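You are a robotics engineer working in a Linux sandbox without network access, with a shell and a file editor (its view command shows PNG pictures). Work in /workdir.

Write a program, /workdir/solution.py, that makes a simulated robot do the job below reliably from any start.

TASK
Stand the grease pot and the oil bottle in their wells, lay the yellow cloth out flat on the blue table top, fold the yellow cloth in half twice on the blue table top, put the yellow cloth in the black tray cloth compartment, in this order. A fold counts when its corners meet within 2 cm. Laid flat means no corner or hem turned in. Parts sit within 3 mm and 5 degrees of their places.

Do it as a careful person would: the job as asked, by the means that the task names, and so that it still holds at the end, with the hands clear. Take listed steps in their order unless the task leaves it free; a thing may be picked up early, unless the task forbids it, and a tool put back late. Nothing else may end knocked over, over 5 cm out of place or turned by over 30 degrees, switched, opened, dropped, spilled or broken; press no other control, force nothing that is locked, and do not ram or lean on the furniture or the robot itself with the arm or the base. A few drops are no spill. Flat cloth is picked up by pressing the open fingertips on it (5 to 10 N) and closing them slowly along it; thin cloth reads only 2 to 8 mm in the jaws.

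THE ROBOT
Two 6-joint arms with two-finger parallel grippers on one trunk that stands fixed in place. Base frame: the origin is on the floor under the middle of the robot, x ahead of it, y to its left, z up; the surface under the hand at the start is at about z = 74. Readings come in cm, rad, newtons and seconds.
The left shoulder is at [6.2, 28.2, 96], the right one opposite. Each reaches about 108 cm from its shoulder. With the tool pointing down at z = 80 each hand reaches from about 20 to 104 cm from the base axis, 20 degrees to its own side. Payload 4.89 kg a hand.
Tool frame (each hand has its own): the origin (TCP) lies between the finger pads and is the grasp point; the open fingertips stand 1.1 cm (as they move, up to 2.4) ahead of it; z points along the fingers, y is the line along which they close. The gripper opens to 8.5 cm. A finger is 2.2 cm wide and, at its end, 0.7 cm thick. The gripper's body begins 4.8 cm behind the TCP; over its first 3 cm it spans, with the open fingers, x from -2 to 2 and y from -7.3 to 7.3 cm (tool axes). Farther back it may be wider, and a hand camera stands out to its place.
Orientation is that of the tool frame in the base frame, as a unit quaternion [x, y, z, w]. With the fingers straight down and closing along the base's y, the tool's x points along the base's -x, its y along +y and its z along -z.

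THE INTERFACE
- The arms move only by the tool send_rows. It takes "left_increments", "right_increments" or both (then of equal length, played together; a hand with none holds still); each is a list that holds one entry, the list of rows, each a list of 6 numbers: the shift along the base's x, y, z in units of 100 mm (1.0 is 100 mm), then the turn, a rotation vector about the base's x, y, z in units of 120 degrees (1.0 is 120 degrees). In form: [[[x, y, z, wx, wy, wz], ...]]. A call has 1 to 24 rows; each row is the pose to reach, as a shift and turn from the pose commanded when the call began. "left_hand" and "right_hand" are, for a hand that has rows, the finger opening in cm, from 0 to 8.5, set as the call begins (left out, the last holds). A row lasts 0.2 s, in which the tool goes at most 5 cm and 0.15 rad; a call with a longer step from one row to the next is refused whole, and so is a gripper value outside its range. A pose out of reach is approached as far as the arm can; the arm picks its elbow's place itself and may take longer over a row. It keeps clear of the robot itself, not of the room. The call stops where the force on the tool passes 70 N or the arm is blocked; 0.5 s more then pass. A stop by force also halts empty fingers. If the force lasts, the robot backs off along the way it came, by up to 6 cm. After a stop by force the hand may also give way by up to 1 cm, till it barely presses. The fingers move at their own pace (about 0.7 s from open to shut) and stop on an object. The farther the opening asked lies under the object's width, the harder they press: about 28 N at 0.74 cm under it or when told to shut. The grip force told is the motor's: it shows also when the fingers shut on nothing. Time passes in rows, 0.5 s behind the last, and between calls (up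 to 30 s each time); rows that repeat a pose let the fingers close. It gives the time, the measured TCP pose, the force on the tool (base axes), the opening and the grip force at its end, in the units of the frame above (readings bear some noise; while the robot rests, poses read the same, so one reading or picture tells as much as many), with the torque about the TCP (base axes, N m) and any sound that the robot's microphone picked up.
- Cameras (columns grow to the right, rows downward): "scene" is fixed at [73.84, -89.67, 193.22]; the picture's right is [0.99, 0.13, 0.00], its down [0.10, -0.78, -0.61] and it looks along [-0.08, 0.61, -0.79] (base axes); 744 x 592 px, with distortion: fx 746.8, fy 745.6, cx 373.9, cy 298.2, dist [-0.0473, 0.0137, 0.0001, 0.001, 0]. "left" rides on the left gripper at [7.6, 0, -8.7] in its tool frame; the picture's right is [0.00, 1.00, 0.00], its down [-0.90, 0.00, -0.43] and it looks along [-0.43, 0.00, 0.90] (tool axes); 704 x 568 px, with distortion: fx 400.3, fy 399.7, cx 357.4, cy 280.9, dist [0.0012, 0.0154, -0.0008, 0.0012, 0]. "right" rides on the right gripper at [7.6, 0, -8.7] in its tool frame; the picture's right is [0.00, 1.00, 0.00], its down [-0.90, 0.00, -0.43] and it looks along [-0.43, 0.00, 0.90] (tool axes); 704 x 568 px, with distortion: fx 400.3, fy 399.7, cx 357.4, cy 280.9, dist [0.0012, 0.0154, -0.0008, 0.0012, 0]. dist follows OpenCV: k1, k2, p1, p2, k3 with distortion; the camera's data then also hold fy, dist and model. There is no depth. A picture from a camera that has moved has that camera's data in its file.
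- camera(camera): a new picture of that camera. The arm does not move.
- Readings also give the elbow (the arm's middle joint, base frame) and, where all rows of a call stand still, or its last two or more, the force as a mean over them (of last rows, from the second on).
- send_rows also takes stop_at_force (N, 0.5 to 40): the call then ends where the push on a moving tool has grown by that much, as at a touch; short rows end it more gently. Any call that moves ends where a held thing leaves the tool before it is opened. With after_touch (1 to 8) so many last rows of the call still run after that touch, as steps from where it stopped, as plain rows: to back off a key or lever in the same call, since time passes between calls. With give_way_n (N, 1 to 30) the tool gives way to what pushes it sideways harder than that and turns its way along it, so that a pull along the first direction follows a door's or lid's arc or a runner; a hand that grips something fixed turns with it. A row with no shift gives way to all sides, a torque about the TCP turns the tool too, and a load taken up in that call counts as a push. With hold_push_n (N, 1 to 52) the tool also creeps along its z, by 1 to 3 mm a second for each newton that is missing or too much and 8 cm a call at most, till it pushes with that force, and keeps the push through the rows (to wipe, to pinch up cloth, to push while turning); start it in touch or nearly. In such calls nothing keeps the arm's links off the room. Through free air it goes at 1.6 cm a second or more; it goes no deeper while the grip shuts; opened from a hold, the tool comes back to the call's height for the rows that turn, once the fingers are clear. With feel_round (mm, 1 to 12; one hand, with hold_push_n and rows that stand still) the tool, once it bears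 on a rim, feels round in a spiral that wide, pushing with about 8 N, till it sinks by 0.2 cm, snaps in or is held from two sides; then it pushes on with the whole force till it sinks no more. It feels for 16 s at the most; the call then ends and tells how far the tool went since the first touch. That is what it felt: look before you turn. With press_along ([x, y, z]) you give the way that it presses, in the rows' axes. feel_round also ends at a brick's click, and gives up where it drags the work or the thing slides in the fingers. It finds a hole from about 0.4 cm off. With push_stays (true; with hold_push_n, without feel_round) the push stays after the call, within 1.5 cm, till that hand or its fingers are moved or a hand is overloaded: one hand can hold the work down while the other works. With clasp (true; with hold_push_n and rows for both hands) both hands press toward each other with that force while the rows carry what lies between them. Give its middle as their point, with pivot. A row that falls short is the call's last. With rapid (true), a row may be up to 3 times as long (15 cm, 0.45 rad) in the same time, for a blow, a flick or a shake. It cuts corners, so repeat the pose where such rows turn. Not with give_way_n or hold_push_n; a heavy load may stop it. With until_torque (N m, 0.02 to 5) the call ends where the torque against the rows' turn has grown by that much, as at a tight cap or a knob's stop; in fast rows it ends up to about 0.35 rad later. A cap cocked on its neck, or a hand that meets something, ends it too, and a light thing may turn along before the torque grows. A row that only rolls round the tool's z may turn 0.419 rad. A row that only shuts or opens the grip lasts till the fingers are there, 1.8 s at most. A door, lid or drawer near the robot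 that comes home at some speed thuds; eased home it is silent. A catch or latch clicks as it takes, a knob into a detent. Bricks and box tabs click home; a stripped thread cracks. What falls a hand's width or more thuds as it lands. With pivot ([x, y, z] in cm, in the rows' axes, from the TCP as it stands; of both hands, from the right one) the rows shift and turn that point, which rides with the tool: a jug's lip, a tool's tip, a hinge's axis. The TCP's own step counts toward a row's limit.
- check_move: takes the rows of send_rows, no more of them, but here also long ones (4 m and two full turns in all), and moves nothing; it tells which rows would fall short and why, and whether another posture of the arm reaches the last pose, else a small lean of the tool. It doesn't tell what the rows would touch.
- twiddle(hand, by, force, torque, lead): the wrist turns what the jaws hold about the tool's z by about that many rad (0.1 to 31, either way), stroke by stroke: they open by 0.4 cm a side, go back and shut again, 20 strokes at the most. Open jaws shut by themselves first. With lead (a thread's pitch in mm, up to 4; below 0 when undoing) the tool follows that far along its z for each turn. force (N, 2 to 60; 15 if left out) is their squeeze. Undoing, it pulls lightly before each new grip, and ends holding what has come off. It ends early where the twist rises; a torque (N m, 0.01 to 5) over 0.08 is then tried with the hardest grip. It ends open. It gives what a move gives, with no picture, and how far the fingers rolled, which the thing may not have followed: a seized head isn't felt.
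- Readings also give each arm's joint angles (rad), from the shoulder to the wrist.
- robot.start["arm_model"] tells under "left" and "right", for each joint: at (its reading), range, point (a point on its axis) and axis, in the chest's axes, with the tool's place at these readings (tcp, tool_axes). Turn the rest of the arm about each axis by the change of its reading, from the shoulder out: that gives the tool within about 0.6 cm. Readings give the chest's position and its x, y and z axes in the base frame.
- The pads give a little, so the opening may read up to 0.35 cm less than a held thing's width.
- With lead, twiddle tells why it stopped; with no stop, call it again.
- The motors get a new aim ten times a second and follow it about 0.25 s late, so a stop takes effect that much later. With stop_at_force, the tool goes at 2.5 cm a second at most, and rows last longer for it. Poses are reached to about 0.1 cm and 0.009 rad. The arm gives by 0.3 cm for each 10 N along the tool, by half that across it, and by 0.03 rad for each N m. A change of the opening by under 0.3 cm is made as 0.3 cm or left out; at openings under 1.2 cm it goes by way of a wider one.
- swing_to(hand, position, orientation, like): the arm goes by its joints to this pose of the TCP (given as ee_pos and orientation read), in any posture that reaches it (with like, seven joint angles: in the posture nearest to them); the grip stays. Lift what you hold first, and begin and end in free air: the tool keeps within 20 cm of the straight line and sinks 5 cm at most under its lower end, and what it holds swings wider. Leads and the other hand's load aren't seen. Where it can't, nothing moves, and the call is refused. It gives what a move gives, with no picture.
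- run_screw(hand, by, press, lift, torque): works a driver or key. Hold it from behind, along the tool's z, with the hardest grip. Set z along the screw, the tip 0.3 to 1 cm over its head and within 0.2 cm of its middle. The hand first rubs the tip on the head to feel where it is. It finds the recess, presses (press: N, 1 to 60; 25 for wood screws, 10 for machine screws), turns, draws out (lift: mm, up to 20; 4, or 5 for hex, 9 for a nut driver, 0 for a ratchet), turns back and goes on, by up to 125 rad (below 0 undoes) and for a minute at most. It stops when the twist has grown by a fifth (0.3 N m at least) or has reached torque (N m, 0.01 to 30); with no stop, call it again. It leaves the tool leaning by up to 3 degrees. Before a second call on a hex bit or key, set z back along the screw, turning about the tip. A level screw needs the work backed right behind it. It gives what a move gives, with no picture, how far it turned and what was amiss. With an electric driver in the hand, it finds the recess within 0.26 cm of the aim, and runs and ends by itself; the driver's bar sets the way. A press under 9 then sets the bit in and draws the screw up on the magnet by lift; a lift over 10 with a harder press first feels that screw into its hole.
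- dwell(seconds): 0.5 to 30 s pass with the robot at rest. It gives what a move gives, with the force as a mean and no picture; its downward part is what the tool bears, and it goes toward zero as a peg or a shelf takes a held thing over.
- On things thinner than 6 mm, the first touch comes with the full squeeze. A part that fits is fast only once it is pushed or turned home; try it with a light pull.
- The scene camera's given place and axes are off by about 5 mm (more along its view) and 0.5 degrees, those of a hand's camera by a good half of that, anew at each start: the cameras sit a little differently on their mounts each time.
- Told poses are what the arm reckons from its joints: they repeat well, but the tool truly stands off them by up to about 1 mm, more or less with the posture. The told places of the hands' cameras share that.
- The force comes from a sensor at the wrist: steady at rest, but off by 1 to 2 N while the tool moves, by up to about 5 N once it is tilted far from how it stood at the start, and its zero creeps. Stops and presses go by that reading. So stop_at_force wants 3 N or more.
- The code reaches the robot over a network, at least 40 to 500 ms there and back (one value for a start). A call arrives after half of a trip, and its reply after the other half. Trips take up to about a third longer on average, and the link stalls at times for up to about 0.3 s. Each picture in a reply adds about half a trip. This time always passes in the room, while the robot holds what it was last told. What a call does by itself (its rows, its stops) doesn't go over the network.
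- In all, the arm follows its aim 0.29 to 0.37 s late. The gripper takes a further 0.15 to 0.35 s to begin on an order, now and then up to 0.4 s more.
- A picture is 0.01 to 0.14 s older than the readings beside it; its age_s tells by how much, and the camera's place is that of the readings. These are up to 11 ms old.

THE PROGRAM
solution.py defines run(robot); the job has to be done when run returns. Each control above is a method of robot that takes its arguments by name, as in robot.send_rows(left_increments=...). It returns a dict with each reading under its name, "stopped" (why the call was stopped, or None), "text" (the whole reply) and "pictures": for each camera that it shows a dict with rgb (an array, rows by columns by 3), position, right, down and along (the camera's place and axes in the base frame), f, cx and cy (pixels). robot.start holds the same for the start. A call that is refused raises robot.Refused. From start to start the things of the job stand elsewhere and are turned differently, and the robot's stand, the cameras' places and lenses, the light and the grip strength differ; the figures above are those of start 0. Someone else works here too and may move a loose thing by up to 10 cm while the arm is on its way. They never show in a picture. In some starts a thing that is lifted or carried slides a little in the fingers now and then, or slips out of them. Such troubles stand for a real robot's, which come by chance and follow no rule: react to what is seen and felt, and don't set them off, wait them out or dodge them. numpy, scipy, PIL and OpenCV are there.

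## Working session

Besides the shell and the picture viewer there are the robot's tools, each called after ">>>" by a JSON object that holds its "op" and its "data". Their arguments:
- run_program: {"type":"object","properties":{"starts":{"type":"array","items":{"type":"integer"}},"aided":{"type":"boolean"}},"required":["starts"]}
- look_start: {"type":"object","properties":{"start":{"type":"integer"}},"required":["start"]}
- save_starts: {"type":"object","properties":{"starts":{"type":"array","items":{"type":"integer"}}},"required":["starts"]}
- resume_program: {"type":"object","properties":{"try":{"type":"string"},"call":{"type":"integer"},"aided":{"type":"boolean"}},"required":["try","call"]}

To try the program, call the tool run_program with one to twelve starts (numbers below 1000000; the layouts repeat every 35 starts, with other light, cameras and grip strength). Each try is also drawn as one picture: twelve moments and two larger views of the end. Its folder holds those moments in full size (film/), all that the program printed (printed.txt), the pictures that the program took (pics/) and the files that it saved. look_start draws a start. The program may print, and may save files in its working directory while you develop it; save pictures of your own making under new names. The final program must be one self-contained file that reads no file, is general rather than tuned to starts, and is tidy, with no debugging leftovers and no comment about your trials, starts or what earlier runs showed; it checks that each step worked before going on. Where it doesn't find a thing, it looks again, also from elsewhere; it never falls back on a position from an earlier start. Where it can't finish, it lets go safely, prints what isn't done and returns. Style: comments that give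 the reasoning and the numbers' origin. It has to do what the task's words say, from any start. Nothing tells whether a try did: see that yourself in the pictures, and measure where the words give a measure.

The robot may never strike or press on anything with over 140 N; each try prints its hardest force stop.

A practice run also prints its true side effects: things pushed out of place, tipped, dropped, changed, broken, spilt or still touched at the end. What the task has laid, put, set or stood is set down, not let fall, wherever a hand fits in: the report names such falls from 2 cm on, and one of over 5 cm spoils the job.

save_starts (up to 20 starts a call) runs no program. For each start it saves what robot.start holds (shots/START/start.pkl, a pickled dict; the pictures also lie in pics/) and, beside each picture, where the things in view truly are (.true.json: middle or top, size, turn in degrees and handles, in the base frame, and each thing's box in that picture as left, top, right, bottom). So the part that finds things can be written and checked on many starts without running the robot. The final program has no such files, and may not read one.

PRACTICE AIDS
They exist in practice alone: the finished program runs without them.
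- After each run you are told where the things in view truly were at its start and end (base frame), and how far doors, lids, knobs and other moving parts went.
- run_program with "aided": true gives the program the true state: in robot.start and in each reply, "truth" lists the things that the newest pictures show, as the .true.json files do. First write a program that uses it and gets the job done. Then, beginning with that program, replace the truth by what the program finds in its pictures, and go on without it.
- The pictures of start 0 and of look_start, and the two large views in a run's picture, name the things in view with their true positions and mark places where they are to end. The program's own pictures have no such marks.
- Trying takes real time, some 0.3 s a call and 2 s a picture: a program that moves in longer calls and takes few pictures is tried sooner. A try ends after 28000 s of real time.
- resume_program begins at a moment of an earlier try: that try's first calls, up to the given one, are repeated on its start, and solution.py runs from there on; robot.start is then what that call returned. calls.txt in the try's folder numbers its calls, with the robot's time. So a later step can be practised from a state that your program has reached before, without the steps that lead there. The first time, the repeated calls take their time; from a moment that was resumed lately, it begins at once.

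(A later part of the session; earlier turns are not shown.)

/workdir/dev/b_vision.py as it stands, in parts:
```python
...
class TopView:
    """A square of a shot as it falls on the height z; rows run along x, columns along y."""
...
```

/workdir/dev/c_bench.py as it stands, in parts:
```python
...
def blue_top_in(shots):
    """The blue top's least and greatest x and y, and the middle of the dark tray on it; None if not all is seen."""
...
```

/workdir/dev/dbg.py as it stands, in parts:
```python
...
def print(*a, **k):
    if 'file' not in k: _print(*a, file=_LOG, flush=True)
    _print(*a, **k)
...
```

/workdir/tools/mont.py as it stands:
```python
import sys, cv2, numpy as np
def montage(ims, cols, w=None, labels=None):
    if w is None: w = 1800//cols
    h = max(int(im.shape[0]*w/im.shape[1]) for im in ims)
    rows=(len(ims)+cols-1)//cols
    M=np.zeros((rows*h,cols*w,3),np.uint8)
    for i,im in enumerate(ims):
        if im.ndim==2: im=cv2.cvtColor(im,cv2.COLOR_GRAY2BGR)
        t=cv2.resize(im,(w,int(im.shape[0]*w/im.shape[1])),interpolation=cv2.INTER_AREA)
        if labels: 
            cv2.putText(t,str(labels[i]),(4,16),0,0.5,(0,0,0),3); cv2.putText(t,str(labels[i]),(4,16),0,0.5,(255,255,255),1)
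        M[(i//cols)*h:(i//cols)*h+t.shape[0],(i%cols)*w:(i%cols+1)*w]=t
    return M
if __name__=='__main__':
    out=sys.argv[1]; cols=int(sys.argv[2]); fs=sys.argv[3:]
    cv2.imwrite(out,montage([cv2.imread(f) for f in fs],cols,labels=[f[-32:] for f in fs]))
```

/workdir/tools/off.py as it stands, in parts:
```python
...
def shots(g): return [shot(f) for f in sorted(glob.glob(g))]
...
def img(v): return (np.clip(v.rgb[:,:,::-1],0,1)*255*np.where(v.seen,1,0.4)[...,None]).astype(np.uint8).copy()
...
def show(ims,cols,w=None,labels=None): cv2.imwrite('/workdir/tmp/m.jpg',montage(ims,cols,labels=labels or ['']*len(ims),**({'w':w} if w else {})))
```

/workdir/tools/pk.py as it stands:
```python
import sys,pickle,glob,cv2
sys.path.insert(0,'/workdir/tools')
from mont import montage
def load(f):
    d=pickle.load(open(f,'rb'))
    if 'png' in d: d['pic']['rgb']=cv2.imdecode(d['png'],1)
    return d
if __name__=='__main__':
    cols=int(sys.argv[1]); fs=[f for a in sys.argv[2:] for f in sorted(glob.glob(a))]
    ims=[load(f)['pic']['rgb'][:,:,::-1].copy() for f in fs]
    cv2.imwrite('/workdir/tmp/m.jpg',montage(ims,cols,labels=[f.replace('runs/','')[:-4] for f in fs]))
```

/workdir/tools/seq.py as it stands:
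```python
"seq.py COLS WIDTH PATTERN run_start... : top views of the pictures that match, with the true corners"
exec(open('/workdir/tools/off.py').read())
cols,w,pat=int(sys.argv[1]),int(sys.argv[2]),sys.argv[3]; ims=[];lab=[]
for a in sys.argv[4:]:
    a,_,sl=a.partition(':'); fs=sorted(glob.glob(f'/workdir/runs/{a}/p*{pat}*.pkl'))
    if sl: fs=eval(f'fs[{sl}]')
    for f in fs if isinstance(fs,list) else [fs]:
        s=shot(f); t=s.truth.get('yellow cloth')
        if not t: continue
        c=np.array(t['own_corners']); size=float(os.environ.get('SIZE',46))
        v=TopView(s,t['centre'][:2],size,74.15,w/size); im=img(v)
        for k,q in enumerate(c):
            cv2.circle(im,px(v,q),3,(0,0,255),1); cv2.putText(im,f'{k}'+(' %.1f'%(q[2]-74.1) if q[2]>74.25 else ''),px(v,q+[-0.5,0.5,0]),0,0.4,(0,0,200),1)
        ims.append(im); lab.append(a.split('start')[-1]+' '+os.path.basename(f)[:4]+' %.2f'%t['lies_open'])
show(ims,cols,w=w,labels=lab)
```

```bash
cd /workdir; for s in 70 71 74 75 76 77 82 83 94 95 99 103; do echo "== $s"; grep -E "^(QUAD|PAIR|PINCH|TAUT)" runs/026_start$s/log.txt | cut -c1-120 | head -14; done | head -130; cat runs/026_start70/printed.txt | tail -5; ls runs/026_start70 | head -80 | tr '\n' ' '
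```

```text
== 70
PAIR 0.7 [([59.3, -11.9], 1.3, '3:0.2'), ([69.7, -0.5], 2.9, '0:2.3')] 0.7
PINCH [0.0, 0.2]
PAIR 1.84 [([67.9, -6.7], 1.7, '0:3.6'), ([49.9, 8.3], 12.0, '2:3.9')] -0.9
PINCH [0.44, 0.32]
TAUT 32.9 [0.24, 0.28]
PAIR 0.28 [([62.9, -13.2], 1.3, '1:0.3'), ([40.4, 7.0], 4.0, '2:5.9')] -0.8
PINCH [0.96, 0.12]
TAUT 27.0 [0.4, 0.12]
PAIR 0.57 [([42.5, -23.8], 2.1, '1:0.3'), ([70.4, -16.7], 3.5, '0:0.4')] 1.3
PINCH [0.16, 0.16]
TAUT 28.4 [0.16, 0.16]
QUAD 971 [31.2 30.9 31.  31.5] [0.  0.2 0.3 0.3] [0.1 0.4 0.1 0.3] [[43.3, -27.3], [74.2, -28.1], [74.7, 2.9], [43.3, 3.
== 71
PAIR 2.24 [([54.8, -27.2], 4.0, '0:0.5'), ([51.1, -11.1], 5.4, '2:0.2')] -0.2
PINCH [0.0, 0.0]
PAIR 2.76 [([50.6, -11.3], 6.1, '2:0.4'), ([38.6, -28.6], 7.4, '3:2.7')] 0.6
PINCH [0.0, 1.08]
PAIR 3.16 [([50.6, -11.1], 6.7, '2:0.2'), ([48.8, -27.3], 8.0, '0:5.3')] 0.1
PINCH [0.0, 0.36]
PAIR 3.28 [([54.7, -19.5], 6.5, '1:7.4'), ([33.6, -23.7], 12.0, '3:5.1')] 1.4
PINCH [0.32, 0.24]
TAUT 17.5 [0.2, 0.2]
PAIR 0.28 [([63.2, -29.8], 1.0, '2:0.1'), ([41.2, -10.7], 3.8, '0:10.2')] -0.9
PINCH [0.36, 0.12]
TAUT 44.0 [0.32, 0.0]
PAIR 0.68 [([70.4, -3.7], 1.4, '2:0.5'), ([41.9, -4.0], 5.5, '0:10.4')] -1.6
PINCH [0.32, 0.08]
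== 74
PAIR 0.72 [([48.0, -15.5], 1.1, '3:0.1'), ([61.3, -2.0], 3.5, '0:4.5')] 0.8
PINCH [0.11, 0.19]
TAUT 25.2 [0.08, 0.19]
PAIR 0.44 [([69.0, -14.6], 1.2, '2:0.2'), ([42.7, 1.1], 4.8, '0:7.4')] -1.0
PINCH [0.35, 0.16]
TAUT 34.8 [0.35, 0.11]
PAIR 2.0 [([60.9, -4.6], 4.3, '3:1.0'), ([38.9, -24.1], 7.5, '2:0.4')] 0.8
PINCH [0.24, 0.11]
TAUT 44.0 [0.24, 0.0]
PAIR -0.0 [([70.9, 15.2], 1.4, '0:2.8'), ([42.1, 8.4], 2.9, '3:2.7')] -1.8
PAIR 0.13 [([70.9, 15.1], 1.5, '0:2.8'), ([42.0, 8.2], 3.3, '3:2.6')] -1.8
PAIR 0.17 [([70.8, 15.1], 1.5, '0:2.7'), ([41.9, 8.2], 3.5, '3:2.7')] -1.8
PAIR 0.12 [([70.8, 15.1], 1.6, '0:2.7'), ([42.0, 8.3], 3.1, '3:2.6')] -1.8
PAIR 0.04 [([71.0, 15.0], 1.4, '0:2.8'), ([42.0, 8.3], 3.1, '3:2.6')] -1.8
== 75
PAIR 0.92 [([64.4, -23.1], 1.0, '3:0.2'), ([65.4, -2.1], 4.8, '2:2.0')] 0.0
PINCH [0.32, 0.2]
TAUT 21.3 [0.32, 0.2]
PAIR -0.74 [([71.1, -36.1], 0.8, '0:0.2'), ([72.7, -4.8], 1.1, '1:0.3')] 0.1
PINCH [0.17, 0.09]
QUAD 946 [31.3 31.2 29.9 31.1] [0.4 1.3 0.6 1.1] [0.2 0.5 0.4 0.3] [[42.0, -4.6], [42.7, -35.8], [72.6, -35.5], [73.2, -
PAIR -0.49 [([41.9, -5.1], 1.0, '2:0.2'), ([72.7, -5.4], 1.9, '1:0.5')] -1.6
PINCH [0.12, 0.2]
TAUT 44.0 [0.0, 0.17]
PAIR -0.07 [([74.8, -51.9], 1.0, '2:4.3'), ([42.9, -48.7], 2.9, '1:0.9')] -1.5
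PINCH [0.17, 0.17]
TAUT 39.0 [0.17, 0.17]
PAIR 0.71 [([40.5, -5.2], 1.9, '1:0.4'), ([67.3, -19.5], 4.9, '2:0.2')] -1.1
PINCH [0.17, 0.23]
== 76
PAIR 1.72 [([47.3, -11.4], 1.1, '3:0.1'), ([57.6, 8.7], 11.6, '2:0.2')] 0.5
PINCH [0.56, 0.24]
TAUT 28.2 [0.16, 0.24]
QUAD 937 [29.7 31.6 32.2 29.2] [1.2 0.4 0.4 0. ] [0.1 0.2 0.8 0.3] [[41.8, -22.0], [73.4, -23.9], [73.2, 8.3], [44.0, 7.
PAIR -0.74 [([73.0, -23.6], 0.7, '0:0.1'), ([73.0, 8.1], 0.7, '1:0.1')] -0.0
PINCH [0.2, 0.16]
TAUT 31.3 [0.2, 0.16]
QUAD 979 [30.3 31.9 31.5 31.6] [0.8 0.1 0.9 0.1] [0.2 0.1 0.2 0.5] [[42.5, 10.9], [43.4, -21.0], [74.8, -19.0], [72.8, 1
== 77
PAIR 0.65 [([69.5, -22.8], 1.0, '3:0.2'), ([85.4, -14.6], 3.1, '0:2.8')] 1.1
PAIR 0.82 [([69.5, -22.8], 1.1, '3:0.1'), ([85.4, -14.8], 3.7, '0:2.7')] 1.1
PAIR 0.66 [([69.4, -22.8], 1.1, '3:0.1'), ([85.5, -14.3], 3.2, '0:3.1')] 1.1
PAIR 0.73 [([69.4, -22.8], 1.1, '3:0.1'), ([85.5, -14.5], 3.4, '0:2.9')] 1.1
PAIR 0.72 [([69.5, -22.8], 0.8, '3:0.1'), ([85.4, -14.5], 3.4, '0:2.9')] 1.1
PAIR 0.7 [([69.4, -22.8], 1.1, '3:0.1'), ([85.4, -14.5], 3.3, '0:2.9')] 1.1
PAIR 0.7 [([69.5, -22.9], 0.8, '3:0.1'), ([85.5, -14.6], 3.3, '0:2.9')] 1.1
PAIR 0.64 [([69.6, -22.8], 0.9, '3:0.2'), ([85.5, -14.3], 3.1, '0:3.1')] 1.1
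PAIR 0.7 [([69.5, -22.8], 1.0, '3:0.1'), ([85.4, -14.3], 3.3, '0:3.1')] 1.1
PAIR 0.76 [([69.4, -22.8], 1.1, '3:0.1'), ([85.5, -14.5], 3.5, '0:2.9')] 1.1
PAIR 0.67 [([69.5, -22.8], 1.0, '3:0.1'), ([85.5, -14.2], 3.2, '0:3.2')] 1.1
PAIR 0.69 [([69.5, -22.8], 1.0, '3:0.2'), ([85.5, -14.1], 3.3, '0:3.2')] 1.1
== 82
PAIR 0.6 [([61.4, -17.2], 1.6, '3:1.0'), ([66.5, 4.7], 3.5, '2:0.3')] 0.2
PINCH [0.16, 0.24]
TAUT 26.1 [0.12, 0.24]
QUAD 969 [31.3 30.8 31.5 31.4] [2.1 0.2 0.3 0.7] [0.8 0.2 0.2 0.5] [[40.9, -32.7], [71.7, -34.5], [73.1, -3.1], [41.7, -
PAIR -0.74 [([71.4, -34.5], 0.8, '0:0.3'), ([73.0, -3.5], 1.0, '1:0.1')] 0.1
PINCH [0.16, 0.16]
TAUT 44.0 [0.16, 0.0]
PAIR 0.56 [([71.2, 12.0], 2.7, '0:5.7'), ([42.6, 1.2], 3.0, '1:0.3')] 1.2
PINCH [0.24, 0.16]
TAUT 31.6 [0.24, 0.16]
PAIR 0.37 [([70.3, -21.4], 0.8, '0:0.3'), ([42.4, -30.7], 4.2, '1:1.1')] 1.3
PINCH [0.16, 0.24]
TAUT 28.9 [0.16, 0.24]
QUAD 970 [30.9 31.4 31.3 31.5] [2.  0.3 0.8 0.3] [1.  0.3 0.3 0.8] [[41.9, -31.8], [73.2, -33.2], [74.5, -2.0], [43.0, -
== 83
PAIR 1.6 [([67.5, -7.8], 3.4, '2:7.1'), ([66.2, -28.7], 4.1, '3:0.2')] 0.1
PINCH [0.4, 0.25]
TAUT 21.9 [0.25, 0.25]
PAIR -0.74 [([72.8, -32.2], 1.0, '0:0.3'), ([41.8, -33.3], 1.1, '3:0.2')] -1.6
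PINCH [0.19, 0.09]
PAIR -0.38 [([65.4, -6.7], 1.1, '1:0.1'), ([72.1, -32.6], 1.7, '0:0.0')] -0.3
PINCH [0.25, 0.15]
TAUT 29.5 [0.25, 0.15]
QUAD 978 [30.8 31.4 31.2 31.8] [0.7 0.2 0.5 0.3] [0.3 0.1 0.4 0.2] [[42.1, -5.3], [42.9, -36.7], [74.1, -35.4], [72.8, -
== 94
PAIR 1.09 [([58.3, -46.7], 1.3, '3:0.2'), ([60.6, -26.7], 5.5, '2:7.2')] 0.1
PINCH [0.61, 0.29]
TAUT 26.2 [0.29, 0.29]
PAIR -0.67 [([63.5, -24.4], 0.5, '1:0.2'), ([72.8, -52.4], 0.9, '0:0.3')] -0.3
PINCH [0.17, 0.2]
TAUT 28.4 [0.2, 0.17]
PAIR -0.58 [([72.6, -25.7], 1.2, '2:0.4'), ([44.1, -25.8], 1.6, '1:2.0')] -1.6
PINCH [0.23, 0.43]
TAUT 28.2 [0.2, 0.2]
PAIR -0.2 [([72.5, -27.3], 1.6, '0:2.2'), ([73.3, -55.1], 2.0, '3:0.7')] -0.0
PINCH [0.0, 0.23]
PAIR 0.29 [([72.9, -28.0], 1.9, '0:2.4'), ([42.0, -28.3], 3.4, '1:2.3')] -1.6
PINCH [0.23, 0.2]
TAUT 28.8 [0.23, 0.17]
== 95
PAIR 0.74 [([45.3, -44.3], 1.1, '3:0.2'), ([54.8, -36.2], 2.6, '0:3.1')] 0.9
PAIR 1.17 [([45.4, -44.4], 1.0, '3:0.2'), ([55.8, -36.1], 4.1, '0:2.7')] 0.9
PAIR 1.11 [([45.5, -44.3], 1.3, '3:0.2'), ([55.7, -36.2], 3.9, '0:2.8')] 0.9
PAIR 1.12 [([45.5, -44.3], 1.1, '3:0.2'), ([55.6, -36.2], 3.9, '0:2.8')] 0.9
PAIR 1.2 [([45.5, -44.3], 1.1, '3:0.2'), ([55.7, -36.1], 4.3, '0:2.6')] 0.9
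PAIR 1.17 [([45.4, -44.4], 1.0, '3:0.1'), ([55.8, -36.2], 4.2, '0:2.7')] 0.9
PAIR 1.15 [([45.5, -44.3], 1.2, '3:0.2'), ([55.7, -36.2], 4.0, '0:2.8')] 0.9
PAIR 1.16 [([45.5, -44.3], 1.1, '3:0.2'), ([55.8, -36.2], 4.1, '0:2.7')] 0.9
PAIR 1.1 [([45.4, -44.4], 0.9, '3:0.2'), ([55.6, -36.2], 3.9, '0:2.8')] 0.9
calls.txt film film.png log.txt p002_left_survey-calibrate.pkl p003_right_survey-calibrate.pkl p005_left_calibrate.pkl p007_left_calibrate.pkl p009_left_calibrate.pkl p011_left_calibrate.pkl p013_left_calibrate.pkl p015_right_calibrate.pkl p017_right_calibrate.pkl p019_right_calibrate.pkl p021_right_calibrate.pkl p023_right_calibrate.pkl p025_left_find_parts-stand_in_well.pkl p027_left_find_tray-stand_in_well.pkl p029_left_pick_up-stand_in_well.pkl p032_left_pick_up-stand_in_well-stage.pkl p037_left_carried.pkl p047_left_find_tray-in_well.pkl p049_left_find_parts-stand_in_well.pkl p051_left_find_parts-stand_in_well.pkl p053_left_find_tray-stand_in_well.pkl p055_left_pick_up-stand_in_well.pkl p058_left_pick_up-stand_in_well-stage.pkl p063_left_carried.pkl p073_left_find_tray-in_well.pkl p075_right_find_cloth-lay_flat.pkl p077_left_lies_as_seen-<genexpr>-hover.pkl p078_right_lies_as_seen-<genexpr>-hover.pkl p085_right_find_cloth-lay_flat.pkl p087_left_lies_as_seen-<genexpr>-hover.pkl p088_right_lies_as_seen-<genexpr>-hover.pkl p105_right_find_cloth-lay_flat.pkl p107_right_find_cloth-lay_flat.pkl p109_left_lies_as_seen-<genexpr>-hover.pkl p110_right_lies_as_seen-<genexpr>-hover.pkl p126_right_find_cloth-lay_flat.pkl p128_right_find_cloth-lay_flat.pkl p130_left_lies_as_seen-<genexpr>-hover.pkl p131_right_lies_as_seen-<genexpr>-hover.pkl p146_right_find_cloth-lay_flat.pkl pics printed.txt solution.py 
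```

```bash
cd /workdir; python3 tools/seq.py 6 300 find_cloth 026_start70 026_start76 026_start83 026_start99 026_start82:0:9 026_start75:0:6; python3 -c "
import cv2;print(cv2.imread('/workdir/tmp/m.jpg').shape)"
```

```text
(1800, 1800, 3)
```

View /workdir/tmp/m.jpg

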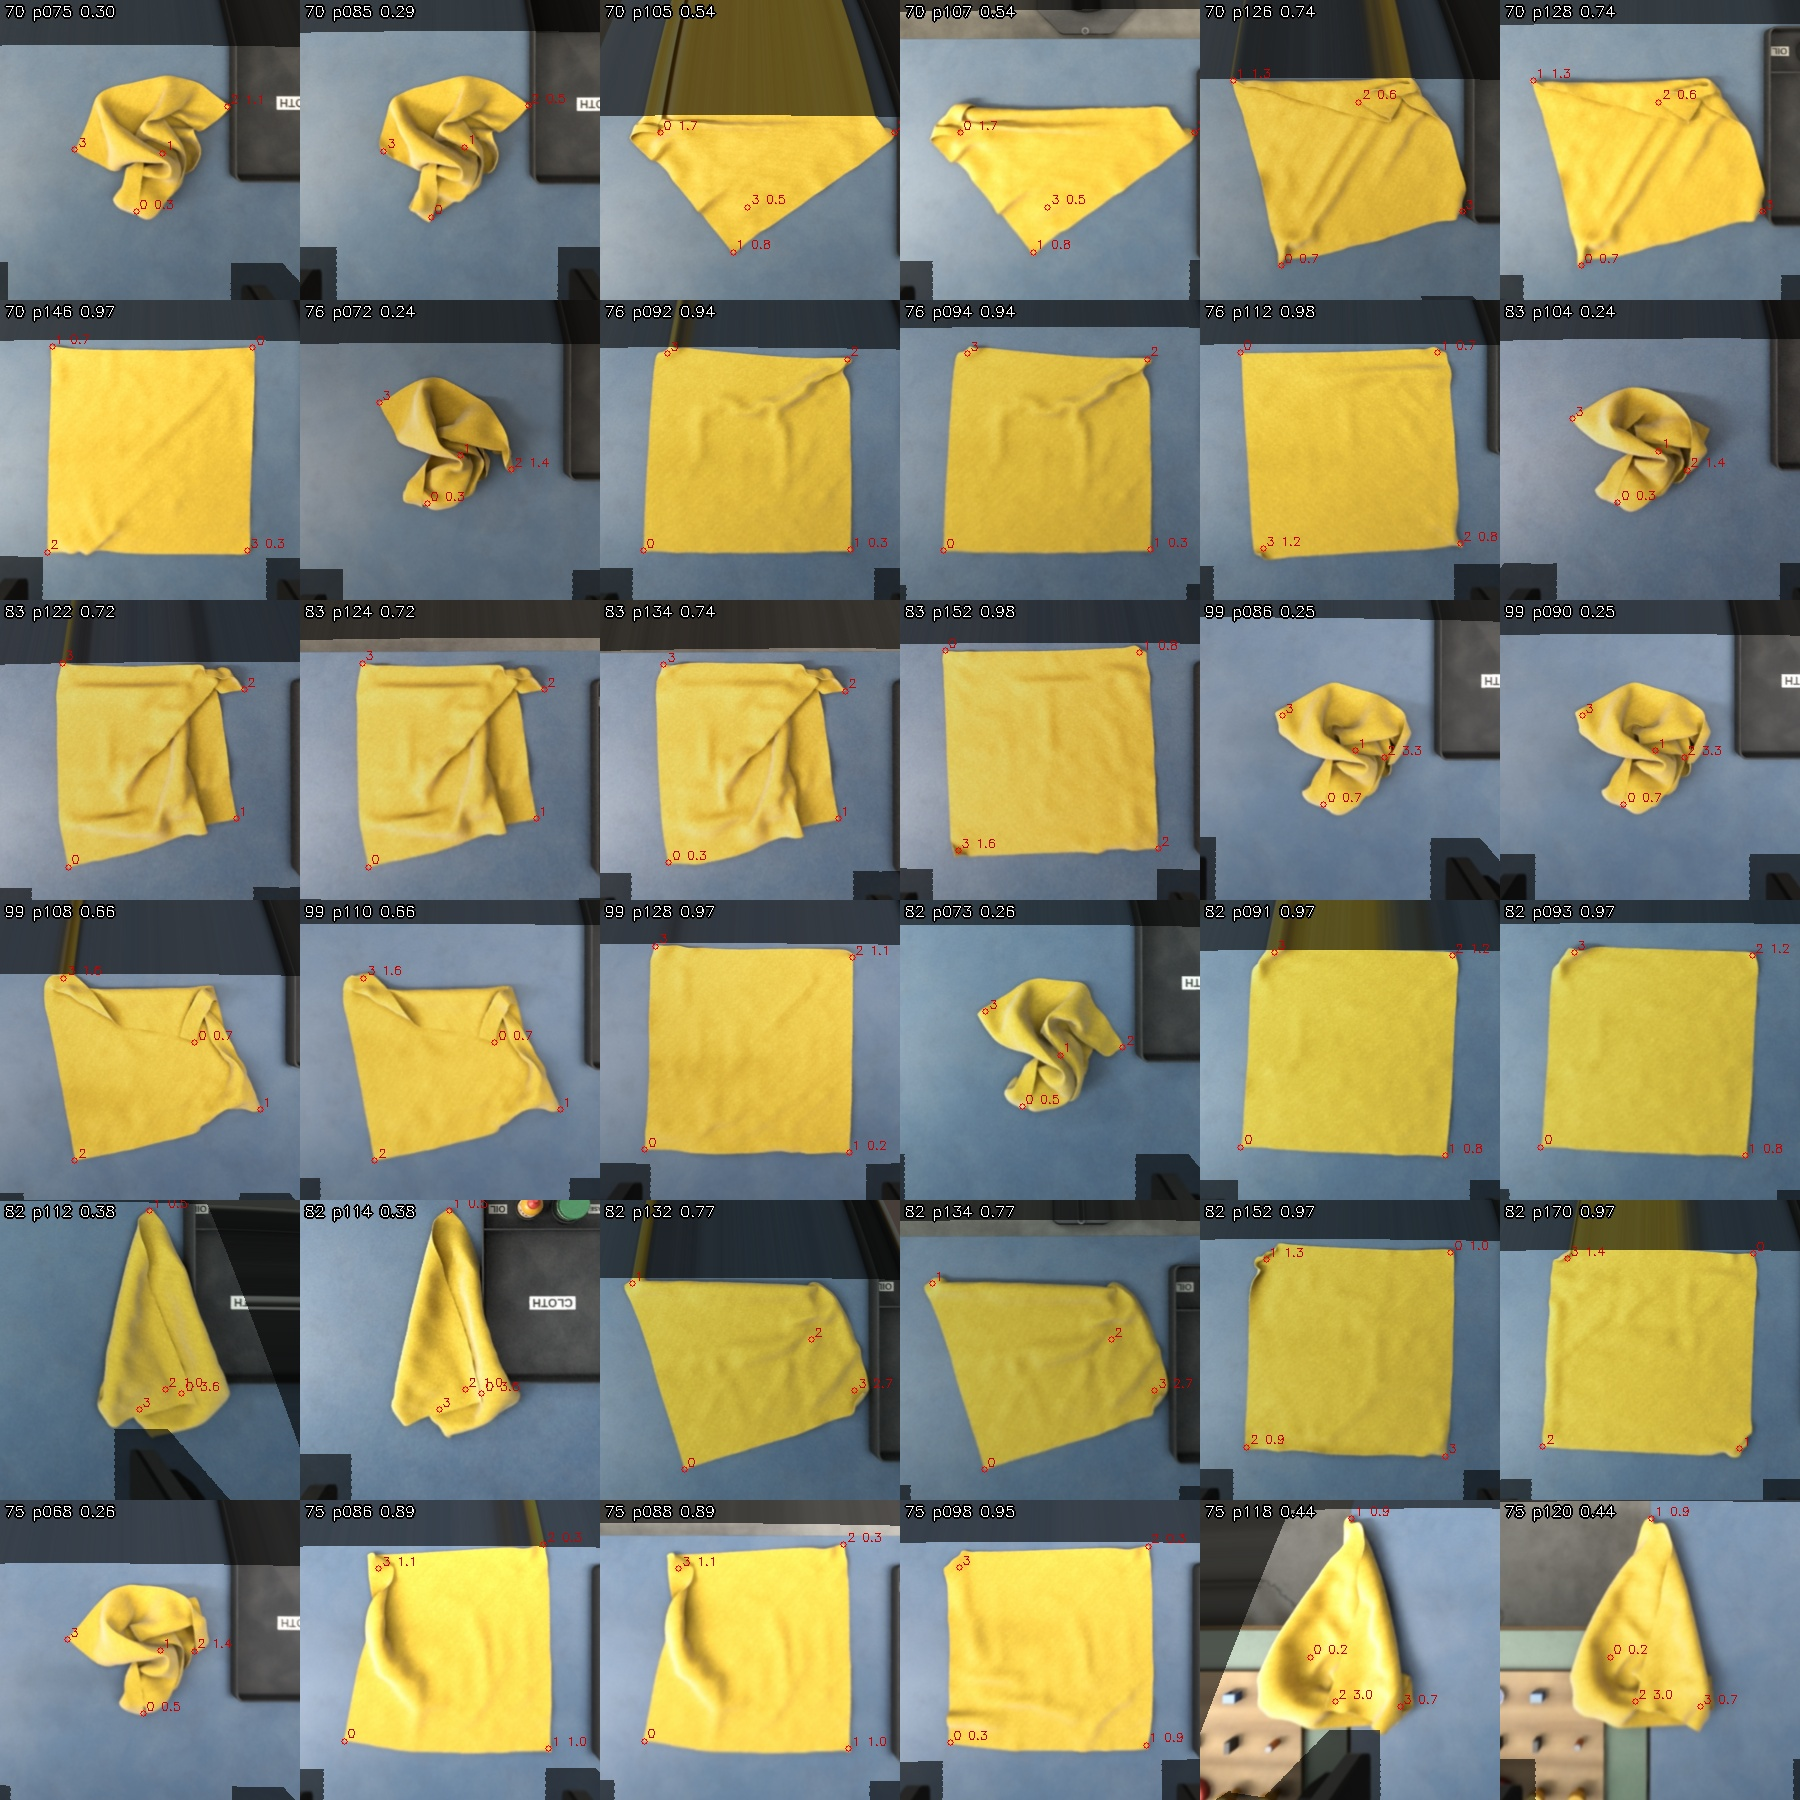

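```bash
cd /workdir; for d in runs/022_* runs/023_* runs/024_*; do echo "$(basename $d) $(grep -E '^FOLD1' $d/log.txt | cut -c7-48 | head -1) $(grep -E '^STACK fold2' $d/log.txt | cut -c12-120| head -1) $(grep -E '^STACK end' $d/log.txt | cut -c7-24| head -1)"; done
```

```text
022_start113 [[0.1, 0.7, 0.5], [0.4, 1.2, 0.2]]  3d 3.1 xy 3.1 [[-0.8, 1.5, 0.1], [-0.1, 0.4, 0.2], [0.0, -1.5, 0.0], [0.8, -0.4, 0.2]] end 3d 17.6 xy 17.
022_start148 [[-0.1, 0.5, 0.4], [0.5, 1.0, 0.2]]  3d 3.1 xy 3.1 [[-1.0, 1.4, 0.0], [-0.2, 0.3, 0.2], [0.3, -1.4, 0.0], [0.8, -0.4, 0.3]] end 3d 19.1 xy 19.
022_start183 [[-0.2, 0.4, 0.6], [-0.1, 1.0, 0.0]]  3d 1.8 xy 1.8 [[-0.5, 0.8, 0.1], [0.5, -0.1, 0.1], [-0.2, -1.0, 0.0], [0.2, 0.3, 0.5]] end 3d 15.0 xy 14.
022_start218 [[-0.1, 0.8, 0.4], [-0.1, 1.2, 0.1]]  3d 2.0 xy 1.9 [[-0.5, 0.4, 0.0], [0.8, 0.2, 1.0], [0.1, -1.2, 0.0], [-0.4, 0.5, 0.7]] end 3d 4.5 xy 4.5 
022_start253 [[-1.8, -0.3, 0.0], [-0.2, 0.8, 0.0]]  3d 3.6 xy 3.6 [[-1.4, 2.0, 0.1], [1.0, -0.7, 0.0], [-0.0, -1.2, 0.0], [0.5, -0.0, 0.3]] end 3d 3.7 xy 3.7 
022_start288 [[-0.3, 0.5, 0.5], [-0.1, 0.9, 0.0]]  3d 2.8 xy 2.8 [[-0.8, 1.2, 0.0], [0.2, 0.2, 0.2], [-0.1, -1.5, 0.0], [0.5, 0.0, 0.5]] end 3d 3.9 xy 3.9 
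022_start323 [[-0.1, 0.8, 0.4], [0.4, 1.2, 0.2]]  3d 2.1 xy 2.1 [[-0.5, 0.8, 0.1], [0.2, 0.1, 0.2], [-0.7, -1.1, 0.0], [1.0, 0.1, 0.5]] end 3d 2.2 xy 2.1 
022_start358 [[-0.5, 0.3, 0.4], [0.5, 1.0, 0.2]]  3d 1.8 xy 1.7 [[-0.5, 0.7, 0.0], [0.9, -0.4, 0.5], [-0.1, -1.0, 0.0], [-0.4, 0.6, 0.4]] end 3d 15.7 xy 15.
022_start393 [[-0.1, 0.5, 0.5], [-0.1, 1.1, 0.1]]  3d 1.9 xy 1.8 [[-0.3, 0.6, 0.1], [0.2, -0.1, 0.1], [-0.6, -0.9, 0.0], [0.6, 0.4, 0.6]] end 3d 1.8 xy 1.7 
022_start43 [[-0.7, 4.8, 0.1], [0.6, 0.4, 0.2]]  3d 3.2 xy 3.1 [[-0.6, 0.3, 0.0], [0.1, -1.8, 0.0], [-0.3, 0.4, 0.3], [0.9, 1.2, 0.6]] end 3d 3.7 xy 3.7 
022_start78 [[-0.2, 0.7, 0.5], [-0.1, 0.8, 0.0]]  3d 1.8 xy 1.8 [[-0.3, 0.5, 0.0], [0.6, 0.0, 0.3], [-0.0, -1.2, 0.0], [-0.3, 0.6, 0.1]] end 3d 2.4 xy 2.4 
022_start8 [[-0.1, 0.5, 0.4], [-0.1, 1.1, 0.1]]  3d 2.6 xy 2.5 [[-0.5, 1.1, 0.1], [0.2, 0.1, 0.2], [-0.0, -1.4, 0.0], [0.4, 0.2, 0.5]] end 3d 2.3 xy 2.3 
023_start113 [[0.2, 1.6, 0.2], [-1.0, 2.5, 0.0]] 45.5  3d 6.9 xy 6.8 [[0.4, 1.9, 0.1], [-0.3, -0.1, 0.0], [1.1, 2.3, 0.0], [-1.1, -4.1, 1.1]] 
023_start148 [[-0.3, 0.5, 0.5], [-0.2, 0.9, 0.1]] 44.9  3d 2.6 xy 2.6 [[0.0, 0.2, 0.0], [1.0, -0.8, 0.2], [-0.4, -0.7, 0.0], [-0.7, 1.2, 0.0]] end 3d 2.2 xy 2.2 
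023_start183 [[0.0, 0.9, 0.8], [-0.1, 1.1, 0.0]] 44.9  3d 1.8 xy 1.8 [[-0.6, 0.0, 0.0], [0.6, -0.6, 0.2], [0.2, -0.6, 0.3], [-0.1, 1.1, 0.2]] end 3d 1.5 xy 1.5 
023_start218 [[0.0, 0.8, 0.3], [-0.1, 1.0, 0.0]] 45.0  3d 2.4 xy 2.4 [[-0.4, 0.8, 0.0], [0.3, 0.2, 0.2], [0.3, -1.5, 0.0], [-0.1, 0.4, 0.0]] end 3d 1.9 xy 1.9 
023_start253 [[-0.1, 0.8, 0.3], [0.4, 1.2, 0.2]] 45.1  3d 2.6 xy 2.6 [[-0.5, 0.9, 0.1], [0.1, 0.4, 0.3], [0.4, -1.5, 0.0], [-0.1, 0.2, 0.3]] end 3d 1.8 xy 1.8 
023_start288 [[0.0, 0.8, 0.4], [-0.2, 1.0, 0.0]] 44.9  3d 2.2 xy 2.2 [[-0.6, 0.7, 0.0], [0.3, 0.0, 0.3], [0.3, -1.3, 0.0], [-0.1, 0.6, 0.2]] end 3d 1.7 xy 1.7 
023_start323 [[-0.2, 0.5, 0.4], [0.0, 1.4, 0.1]] 45.0  3d 2.2 xy 2.2 [[-0.5, 1.1, 0.0], [0.4, 0.1, 0.1], [-0.2, -1.1, 0.0], [0.2, 0.1, 0.5]] end 3d 3.2 xy 3.2 
023_start358 [[-0.2, 0.7, 0.4], [-0.2, 1.2, 0.0]] 44.9  3d 1.5 xy 1.5 [[-0.1, 0.6, 0.0], [0.0, -0.1, 0.2], [-0.1, -0.9, 0.0], [0.1, 0.4, 0.6]] end 3d 1.6 xy 1.6 
023_start393 [[-0.1, 0.8, 0.4], [-0.1, 1.0, 0.1]] 45.0  3d 1.4 xy 1.3 [[-0.2, 0.5, 0.0], [0.6, -0.2, 0.1], [-0.4, -0.8, 0.0], [-0.0, 0.5, 0.4]] end 3d 1.7 xy 1.7 
023_start43 [[0.0, 0.7, 0.4], [-0.1, 1.0, 0.1]] 45.0  3d 6.2 xy 6.2 [[-0.2, 2.8, 0.2], [1.0, 0.3, 0.0], [0.3, 0.3, 0.0], [-1.1, -3.3, 0.6]] 
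023_start78 [[0.0, 0.7, 0.3], [-0.1, 1.1, 0.1]] 45.0  3d 6.5 xy 6.5 [[-1.2, 0.3, 0.0], [2.3, 2.1, 0.0], [1.2, 0.3, 0.0], [-2.2, -2.6, 0.0]] 
023_start8 [[0.0, 1.0, 0.4], [-0.1, 1.2, 0.1]] 44.9  3d 7.5 xy 7.4 [[-0.5, 2.8, 0.0], [0.3, 1.6, 0.0], [0.5, 0.3, 0.2], [-0.4, -4.6, 1.0]] 
024_start0   
024_start1   
024_start12   
024_start13   
024_start24   
024_start25   
024_start33   
024_start6   
024_start7   
```

```bash
cd /workdir; cat > tmp/sv.py <<'E'
exec(open('/workdir/tools/off.py').read())
ims=[];lab=[]
for r in ['025_start39','025_start60','025_start61','026_start103']:
    S=shots(f'runs/{r}/p*survey*.pkl'); t=[s.truth['blue table top'] for s in S if 'blue table top' in s.truth][0]
    print(r,len(S),t.get('top') or t.get('centre'),[None if (f:=blue_top_in(S[:k])) is None else np.round(f,1).tolist() for k in range(2,len(S)+1,2)])
    for s in S[:6]:
        ims.append(img(TopView(s,(70,-10),130,74,2))); lab.append(r)
show(ims,6,w=260,labels=lab)
E
python3 tmp/sv.py
```

```text
025_start39 6 [54.8, -1.3, 74.0] [None, None, None]
025_start60 6 [54.8, -31.3, 74.0] [None, None, None]
025_start61 6 [54.8, -11.3, 74.0] [None, None, None]
026_start103 8 [79.8, 3.7, 74.0] [[[45.0, -33.8], [115.8, 40.0], [64.9, 27.2]], [[45.0, -33.8], [115.5, 40.0], [64.8, 27.3]], [[45.0, -33.8], [115.5, 40.0], [64.8, 27.2]], [[45.0, -33.8], [115.5, 40.0], [64.8, 27.2]]]
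```

```bash
cd /workdir; for d in runs/018_* runs/021_* ; do echo "$(basename $d) $(grep -E '^FLAT' $d/log.txt | sed 's/.*} //' | cut -c1-90 | head -1) $(grep -E '^FOLD1' $d/log.txt | cut -c7-48 | head -1) $(grep -E '^STACK fold2' $d/log.txt | cut -c12-120| head -1)"; done; tail -n 20 dev/e17.py dev/e18.py; tail -n 14 runs/021_start8/solution.py;  tail -n 14 runs/023_start8/solution.py
```

```text
018_start113 [[75.0, -29.3, 74.1], [75.9, 1.6, 75.3], [44.9, 3.9, 74.3], [43.9, -26.7, 74.1]] [[0.0, 0.6, 0.4], [-0.1, 1.0, 0.0]]  3d 1.9 xy 1.9 [[-0.2, 0.9, 0.0], [0.4, 0.2, 0.2], [-0.2, -1.0, 0.0], [0.0, -0.0, 0.4]]
018_start148 [[75.1, -29.8, 74.2], [75.9, 1.2, 75.3], [44.9, 3.4, 74.3], [43.7, -27.2, 74.1]] [[-0.2, 0.5, 0.5], [0.1, 1.0, 0.2]]  3d 1.7 xy 1.6 [[-0.2, 0.5, 0.1], [0.4, -0.1, 0.1], [-0.3, -1.1, 0.0], [0.0, 0.5, 0.6]]
018_start183 [[75.0, -29.6, 74.2], [75.8, 1.4, 75.2], [44.7, 3.7, 74.6], [43.7, -27.0, 74.1]] [[-0.5, 0.6, 0.8], [-0.1, 1.0, 0.1]]  3d 1.4 xy 1.4 [[-0.0, 0.5, 0.0], [0.8, -0.1, 0.2], [-0.4, -0.8, 0.0], [-0.2, 0.5, 0.3]]
018_start218 [[75.1, -29.6, 74.1], [75.9, 1.2, 75.3], [44.9, 3.6, 74.4], [43.8, -27.0, 74.1]] [[0.0, 0.6, 0.5], [0.0, 1.1, 0.2]]  3d 2.1 xy 2.1 [[-0.4, 0.8, 0.0], [0.1, -0.1, 0.1], [-0.1, -1.3, 0.1], [0.5, 0.7, 0.5]]
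018_start253 [[75.2, -29.2, 74.2], [76.0, 1.7, 75.2], [45.0, 4.0, 74.3], [44.3, -26.7, 74.1]] [[-0.2, 0.6, 0.4], [-0.1, 0.8, 0.0]]  3d 1.8 xy 1.7 [[-0.4, 0.6, 0.0], [0.3, -0.1, 0.2], [-0.2, -1.1, 0.2], [0.2, 0.6, 0.5]]
018_start288 [[75.2, -29.1, 74.1], [75.9, 1.9, 75.3], [45.0, 4.1, 74.3], [44.6, -26.1, 74.1]] [[0.0, 0.7, 0.4], [-0.1, 1.1, 0.0]]  3d 1.7 xy 1.7 [[-0.1, 0.6, 0.0], [0.5, 0.0, 0.2], [-0.3, -1.1, 0.0], [-0.0, 0.5, 0.5]]
018_start323 [[75.1, -29.4, 74.2], [76.0, 1.6, 75.1], [44.9, 3.8, 74.3], [44.6, -26.3, 74.1]] [[-0.1, 0.7, 0.4], [-0.1, 1.1, 0.0]]  3d 2.8 xy 2.8 [[-0.9, 1.1, 0.1], [-0.1, 0.2, 0.2], [0.3, -1.4, 0.0], [0.6, 0.0, 0.4]]
018_start358 [[74.9, -29.6, 74.1], [75.8, 1.4, 75.3], [44.7, 3.7, 74.3], [44.1, -26.8, 74.1]] [[-0.3, 0.8, 0.3], [-0.1, 0.9, 0.0]]  3d 1.8 xy 1.8 [[-0.2, 0.7, 0.0], [0.4, 0.1, 0.2], [-0.2, -1.1, 0.0], [0.0, 0.4, 0.5]]
018_start393 [[75.0, -29.4, 74.2], [76.0, 1.5, 75.2], [45.0, 3.8, 74.3], [44.6, -26.3, 74.1]] [[-0.2, 0.6, 0.4], [-0.1, 1.0, 0.0]]  3d 2.4 xy 2.4 [[-0.5, 0.9, 0.1], [0.3, 0.0, 0.3], [0.2, -1.4, 0.0], [0.1, 0.5, 0.2]]
018_start43 [[74.9, -29.4, 74.1], [76.0, 1.5, 75.1], [45.0, 4.0, 74.3], [43.7, -26.7, 74.1]] [[-0.1, 0.7, 0.4], [-0.2, 1.0, 0.0]]  3d 2.6 xy 2.6 [[-0.8, 1.0, 0.1], [0.1, 0.3, 0.2], [0.2, -1.4, 0.0], [0.3, 0.0, 0.5]]
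018_start78 [[75.2, -29.6, 74.1], [75.9, 1.4, 75.3], [44.8, 3.7, 74.5], [43.9, -27.0, 74.1]] [[-0.2, 0.8, 0.6], [-0.1, 1.2, 0.1]]  3d 1.7 xy 1.7 [[-0.3, 0.6, 0.0], [0.7, 0.0, 0.1], [-0.4, -1.1, 0.0], [0.1, 0.5, 0.4]]
018_start8 [[75.1, -29.3, 74.1], [76.0, 1.6, 75.2], [45.0, 3.9, 74.3], [43.8, -26.5, 74.1]] [[-0.2, 0.5, 0.4], [0.0, 1.1, 0.2]]  3d 1.7 xy 1.7 [[-0.1, 0.6, 0.0], [0.7, -0.1, 0.1], [-0.3, -1.1, 0.0], [-0.4, 0.5, 0.3]]
021_start113 [[75.0, -29.4, 74.2], [76.0, 1.6, 75.1], [44.8, 3.8, 74.3], [44.7, -26.3, 74.1]] [[-0.1, 0.9, 0.3], [-0.1, 1.3, 0.1]]  3d 2.1 xy 2.1 [[-0.6, 0.8, 0.0], [0.6, -0.2, 0.2], [-0.1, -1.2, 0.0], [0.1, 0.5, 0.5]]
021_start148 [[75.2, -29.8, 74.1], [75.9, 1.2, 75.3], [44.9, 3.5, 74.3], [44.7, -26.7, 74.1]] [[0.0, 5.4, 0.7], [-18.7, -8.9, 1.4]]  3d 22.8 xy 22.7 [[4.2, 0.8, 0.0], [0.4, 3.6, 1.0], [5.3, 6.3, 1.4], [-9.8, -10.7, 0.0]]
021_start183 [[75.1, -28.4, 74.2], [74.9, 2.6, 75.3], [43.9, 4.0, 74.2], [44.5, -26.2, 74.1]] [[-0.1, 0.9, 0.4], [-0.1, 1.2, 0.1]]  3d 2.5 xy 2.5 [[-1.1, 0.9, 0.1], [0.4, -0.2, 0.2], [0.3, -1.2, 0.0], [0.5, 0.5, 0.6]]
021_start218 [[75.1, -29.5, 74.2], [75.9, 1.4, 75.2], [44.9, 3.8, 74.3], [43.8, -27.0, 74.1]] [[-0.2, 0.7, 0.4], [-0.1, 1.0, 0.1]]  3d 1.8 xy 1.7 [[-0.2, 0.3, 0.0], [0.5, -0.2, 0.2], [-0.3, -0.9, 0.1], [0.0, 0.8, 0.5]]
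021_start253 [[75.0, -29.3, 74.2], [75.9, 1.6, 75.2], [44.9, 4.0, 74.3], [44.4, -26.4, 74.1]] [[-0.1, 0.6, 0.4], [-0.1, 1.0, 0.0]]  3d 2.0 xy 2.0 [[-0.3, 0.1, 0.0], [0.3, -0.4, 0.2], [-0.1, -0.9, 0.4], [0.1, 1.1, 0.5]]
021_start288 [[75.2, -29.0, 74.2], [75.9, 1.9, 75.3], [44.9, 4.3, 74.4], [43.8, -26.5, 74.1]] [[-0.1, 0.8, 0.7], [-0.1, 1.0, 0.1]]  3d 2.0 xy 2.0 [[-0.5, 0.6, 0.0], [0.4, 0.2, 0.2], [0.2, -1.3, 0.0], [-0.0, 0.5, 0.4]]
021_start323 [[75.0, -29.3, 74.2], [75.9, 1.6, 75.3], [44.9, 3.9, 74.3], [44.5, -26.1, 74.1]] [[-0.2, 0.6, 0.4], [-0.2, 1.1, 0.0]]  3d 2.3 xy 2.3 [[-0.3, 0.3, 0.0], [0.4, -0.4, 0.2], [0.1, -1.1, 0.3], [-0.0, 1.2, 0.3]]
021_start358 [[75.0, -29.8, 74.2], [76.0, 1.1, 75.3], [45.0, 3.5, 74.3], [44.6, -26.5, 74.1]] [[-0.1, 0.6, 0.4], [0.3, 1.3, 0.2]]  3d 2.3 xy 2.3 [[-0.8, 0.8, 0.0], [-0.1, -0.0, 0.3], [0.2, -1.3, 0.0], [0.7, 0.6, 0.5]]
021_start393 [[75.0, -29.6, 74.2], [75.9, 1.3, 75.3], [44.8, 3.6, 74.4], [44.4, -26.6, 74.1]] [[-0.2, 0.7, 0.5], [-0.1, 1.1, 0.0]]  3d 2.0 xy 2.0 [[-0.3, 0.0, 0.0], [0.5, -0.3, 0.2], [0.1, -0.9, 0.4], [-0.3, 1.1, 0.2]]
021_start43 [[75.1, -29.4, 74.1], [75.9, 1.4, 75.2], [45.0, 3.8, 74.3], [44.8, -26.2, 74.1]] [[-0.3, 0.7, 0.3], [0.6, 1.1, 0.2]]  3d 2.0 xy 2.0 [[-0.3, 0.5, 0.0], [0.7, -0.2, 0.1], [-0.6, -1.0, 0.0], [0.2, 0.8, 0.5]]
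021_start78 [[75.2, -29.4, 74.1], [75.9, 1.5, 75.3], [45.0, 3.8, 74.3], [43.8, -26.9, 74.1]] [[-0.1, 0.6, 0.4], [-0.1, 1.1, 0.1]]  3d 1.8 xy 1.8 [[-0.5, 0.3, 0.0], [0.2, -0.2, 0.2], [0.0, -0.9, 0.3], [0.2, 0.9, 0.6]]
021_start8 [[75.1, -29.6, 74.1], [75.9, 1.3, 75.3], [44.9, 3.6, 74.3], [44.8, -26.4, 74.1]] [[0.1, 1.2, 0.3], [-0.3, 3.3, 0.0]]  3d 2.4 xy 2.3 [[0.0, 0.2, 0.0], [-0.4, 0.4, 0.3], [0.1, -1.4, 0.0], [0.2, 0.9, 0.5]]
==> dev/e17.py <==
def main(robot):
    b = Body(robot); _remember(robot.start); v = (START() // 35) % 12; h = 'left'
    W = first_lay(b, r=1.2, lean=0, height=0.6, press=True); log('LAID', sides())
    if TRUTH['yellow cloth']['lies_open'] < 0.9: return
    A, B = fold1(b, W, 53)
    if v < 10: d, f = fold2two(b, A, B, *[(4, 0), (5.5, 0), (8, 0), (6, 3), (8, 4)][v // 2])
    else: d, f = fold2(b, A, B, off=7.5, push=7, shift=-0.45)
    if max(corner_gaps().values()) > 5: return
    o = outline(b.picture('left', 'packet'), (53, -10), 75)
    mid = (o.min(0) + o.max(0)) / 2; edge = edge_point(o, mid, d)
    depth = wedge(b, edge, d, n=[12, 18][v % 2]); drag_in(b, d, depth, mid)

==> dev/e18.py <==
def main(robot):
    b = Body(robot); _remember(robot.start)
    b.move({h: raised(b.at(h), 8) for h in HANDS})
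    b.move({'left': viewpoint('left', (58, 18), 62), 'right': viewpoint('right', (58, -30), 62)})
    for h in HANDS: b.picture(h, 'survey')
    tray = np.array(TRUTH['black tray']['centre'][:2]); tab = table()
    for h in HANDS:
        o = [k for k in HANDS if k != h][0]
        b.move({o: PARK[o] + [0, SIDE[o] * 12, 8, 0, 0, 0]})
        for k, (yaw, height) in enumerate([(-1.3, 36), (0, 27), (1.3, 36), (0, 46)]):
            p = viewpoint(h, tray + [-4, 0], height, yaw - 0.3 * SIDE[h]); ok = b.move({h: p}); log('VIEW', h, p.round(1), ok, Arm(h, p).fits)
            b.picture(h, f'cal{k}')
        if h == 'left':
            for n in ('grease pot', 'oil bottle'):
                b.move({h: viewpoint(h, np.array(TRUTH[n]['centre'][:2]) + [2, 0], 30)}); b.picture(h, n[:3])
            b.move({h: viewpoint(h, tray + [-9, 0], 19)}); b.picture(h, 'wells')
    c = np.array(TRUTH['yellow cloth']['centre'][:2]) if 'yellow cloth' in TRUTH else tab + [-5, -3]
    for k, (yaw, height) in enumerate([(0, 44), (1.5, 44), (-1.5, 44)]):
        b.move({'right': viewpoint('right', c, height, yaw)}); b.picture('right', f'heap{k}')
    b.picture('left', 'down'); stack('down', ORDER)
    p = b.at('left'); b.set_jaws({'left': 2.5}); back = np.r_[d * np.sin(lean), np.cos(lean), 0, 0, 0]
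    b.follow({'left': [p + [*(1.5 * d), 0.5, 0, 0, 0], p + [*(1.5 * d), 0.5, 0, 0, 0] + 5 * back, raised(p + 7 * back, 5)]}, speed=1)
    look(b, 'left', comp, 'end', z=98, multi=False); stack('end', ORDER); log('TOP', TRUTH['yellow cloth']['top_z'], 'MARGIN', (own()[:, 1].min() - comp[1] + 10.3).round(1))
def main(robot):
    b = Body(robot); _remember(robot.start); v = (START() // 35) % 12; h = 'left'
    W = first_lay(b, r=1.2, lean=0, height=0.6, press=True); log('LAID', sides())
    if TRUTH['yellow cloth']['lies_open'] < 0.9: return
    A, B = fold1(b, W)
    d, f = fold2(b, A, B, off=[7.5, 6.5][v % 2], push=[7, 10, 4.5][v // 2 % 3], shift=-0.55)
    if max(corner_gaps().values()) > 5: return
    o = outline(b.picture('left', 'packet'), (60, -10), 75)
    mid = (o.min(0) + o.max(0)) / 2; edge = edge_point(o, mid, d); depth = [3.4, 4.4][v // 6]
    wedge(b, edge, d, depth=depth, pin_at=depth + 2.5); to_tray(b, d, depth)
    c = own(); log('FOLD1', [(c[a] - c[f]).round(1).tolist() for a, f in zip(N, F)], c[:, 0].mean().round(1))
    c = own()[:, :2]; b.move({'right': PARK['right']})
    return (c[N[0]] + c[F[0]]) / 2, (c[N[1]] + c[F[1]]) / 2
def main(robot):
    b = Body(robot); _remember(robot.start); v = (START() // 35) % 12; h = 'left'
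    W = first_lay(b, r=1.2, lean=0, height=0.6, press=True); log('LAID', sides())
    if TRUTH['yellow cloth']['lies_open'] < 0.9: return
    A, B = fold1(b, W, 53)
    if v < 10: d, f = fold2two(b, A, B, *[(4, 0), (5.5, 0), (8, 0), (6, 3), (8, 4)][v // 2])
    else: d, f = fold2(b, A, B, off=7.5, push=7, shift=-0.45)
    if max(corner_gaps().values()) > 5: return
    o = outline(b.picture('left', 'packet'), (53, -10), 75)
    mid = (o.min(0) + o.max(0)) / 2; edge = edge_point(o, mid, d)
    depth = wedge(b, edge, d, n=[12, 18][v % 2]); drag_in(b, d, depth, mid)
```

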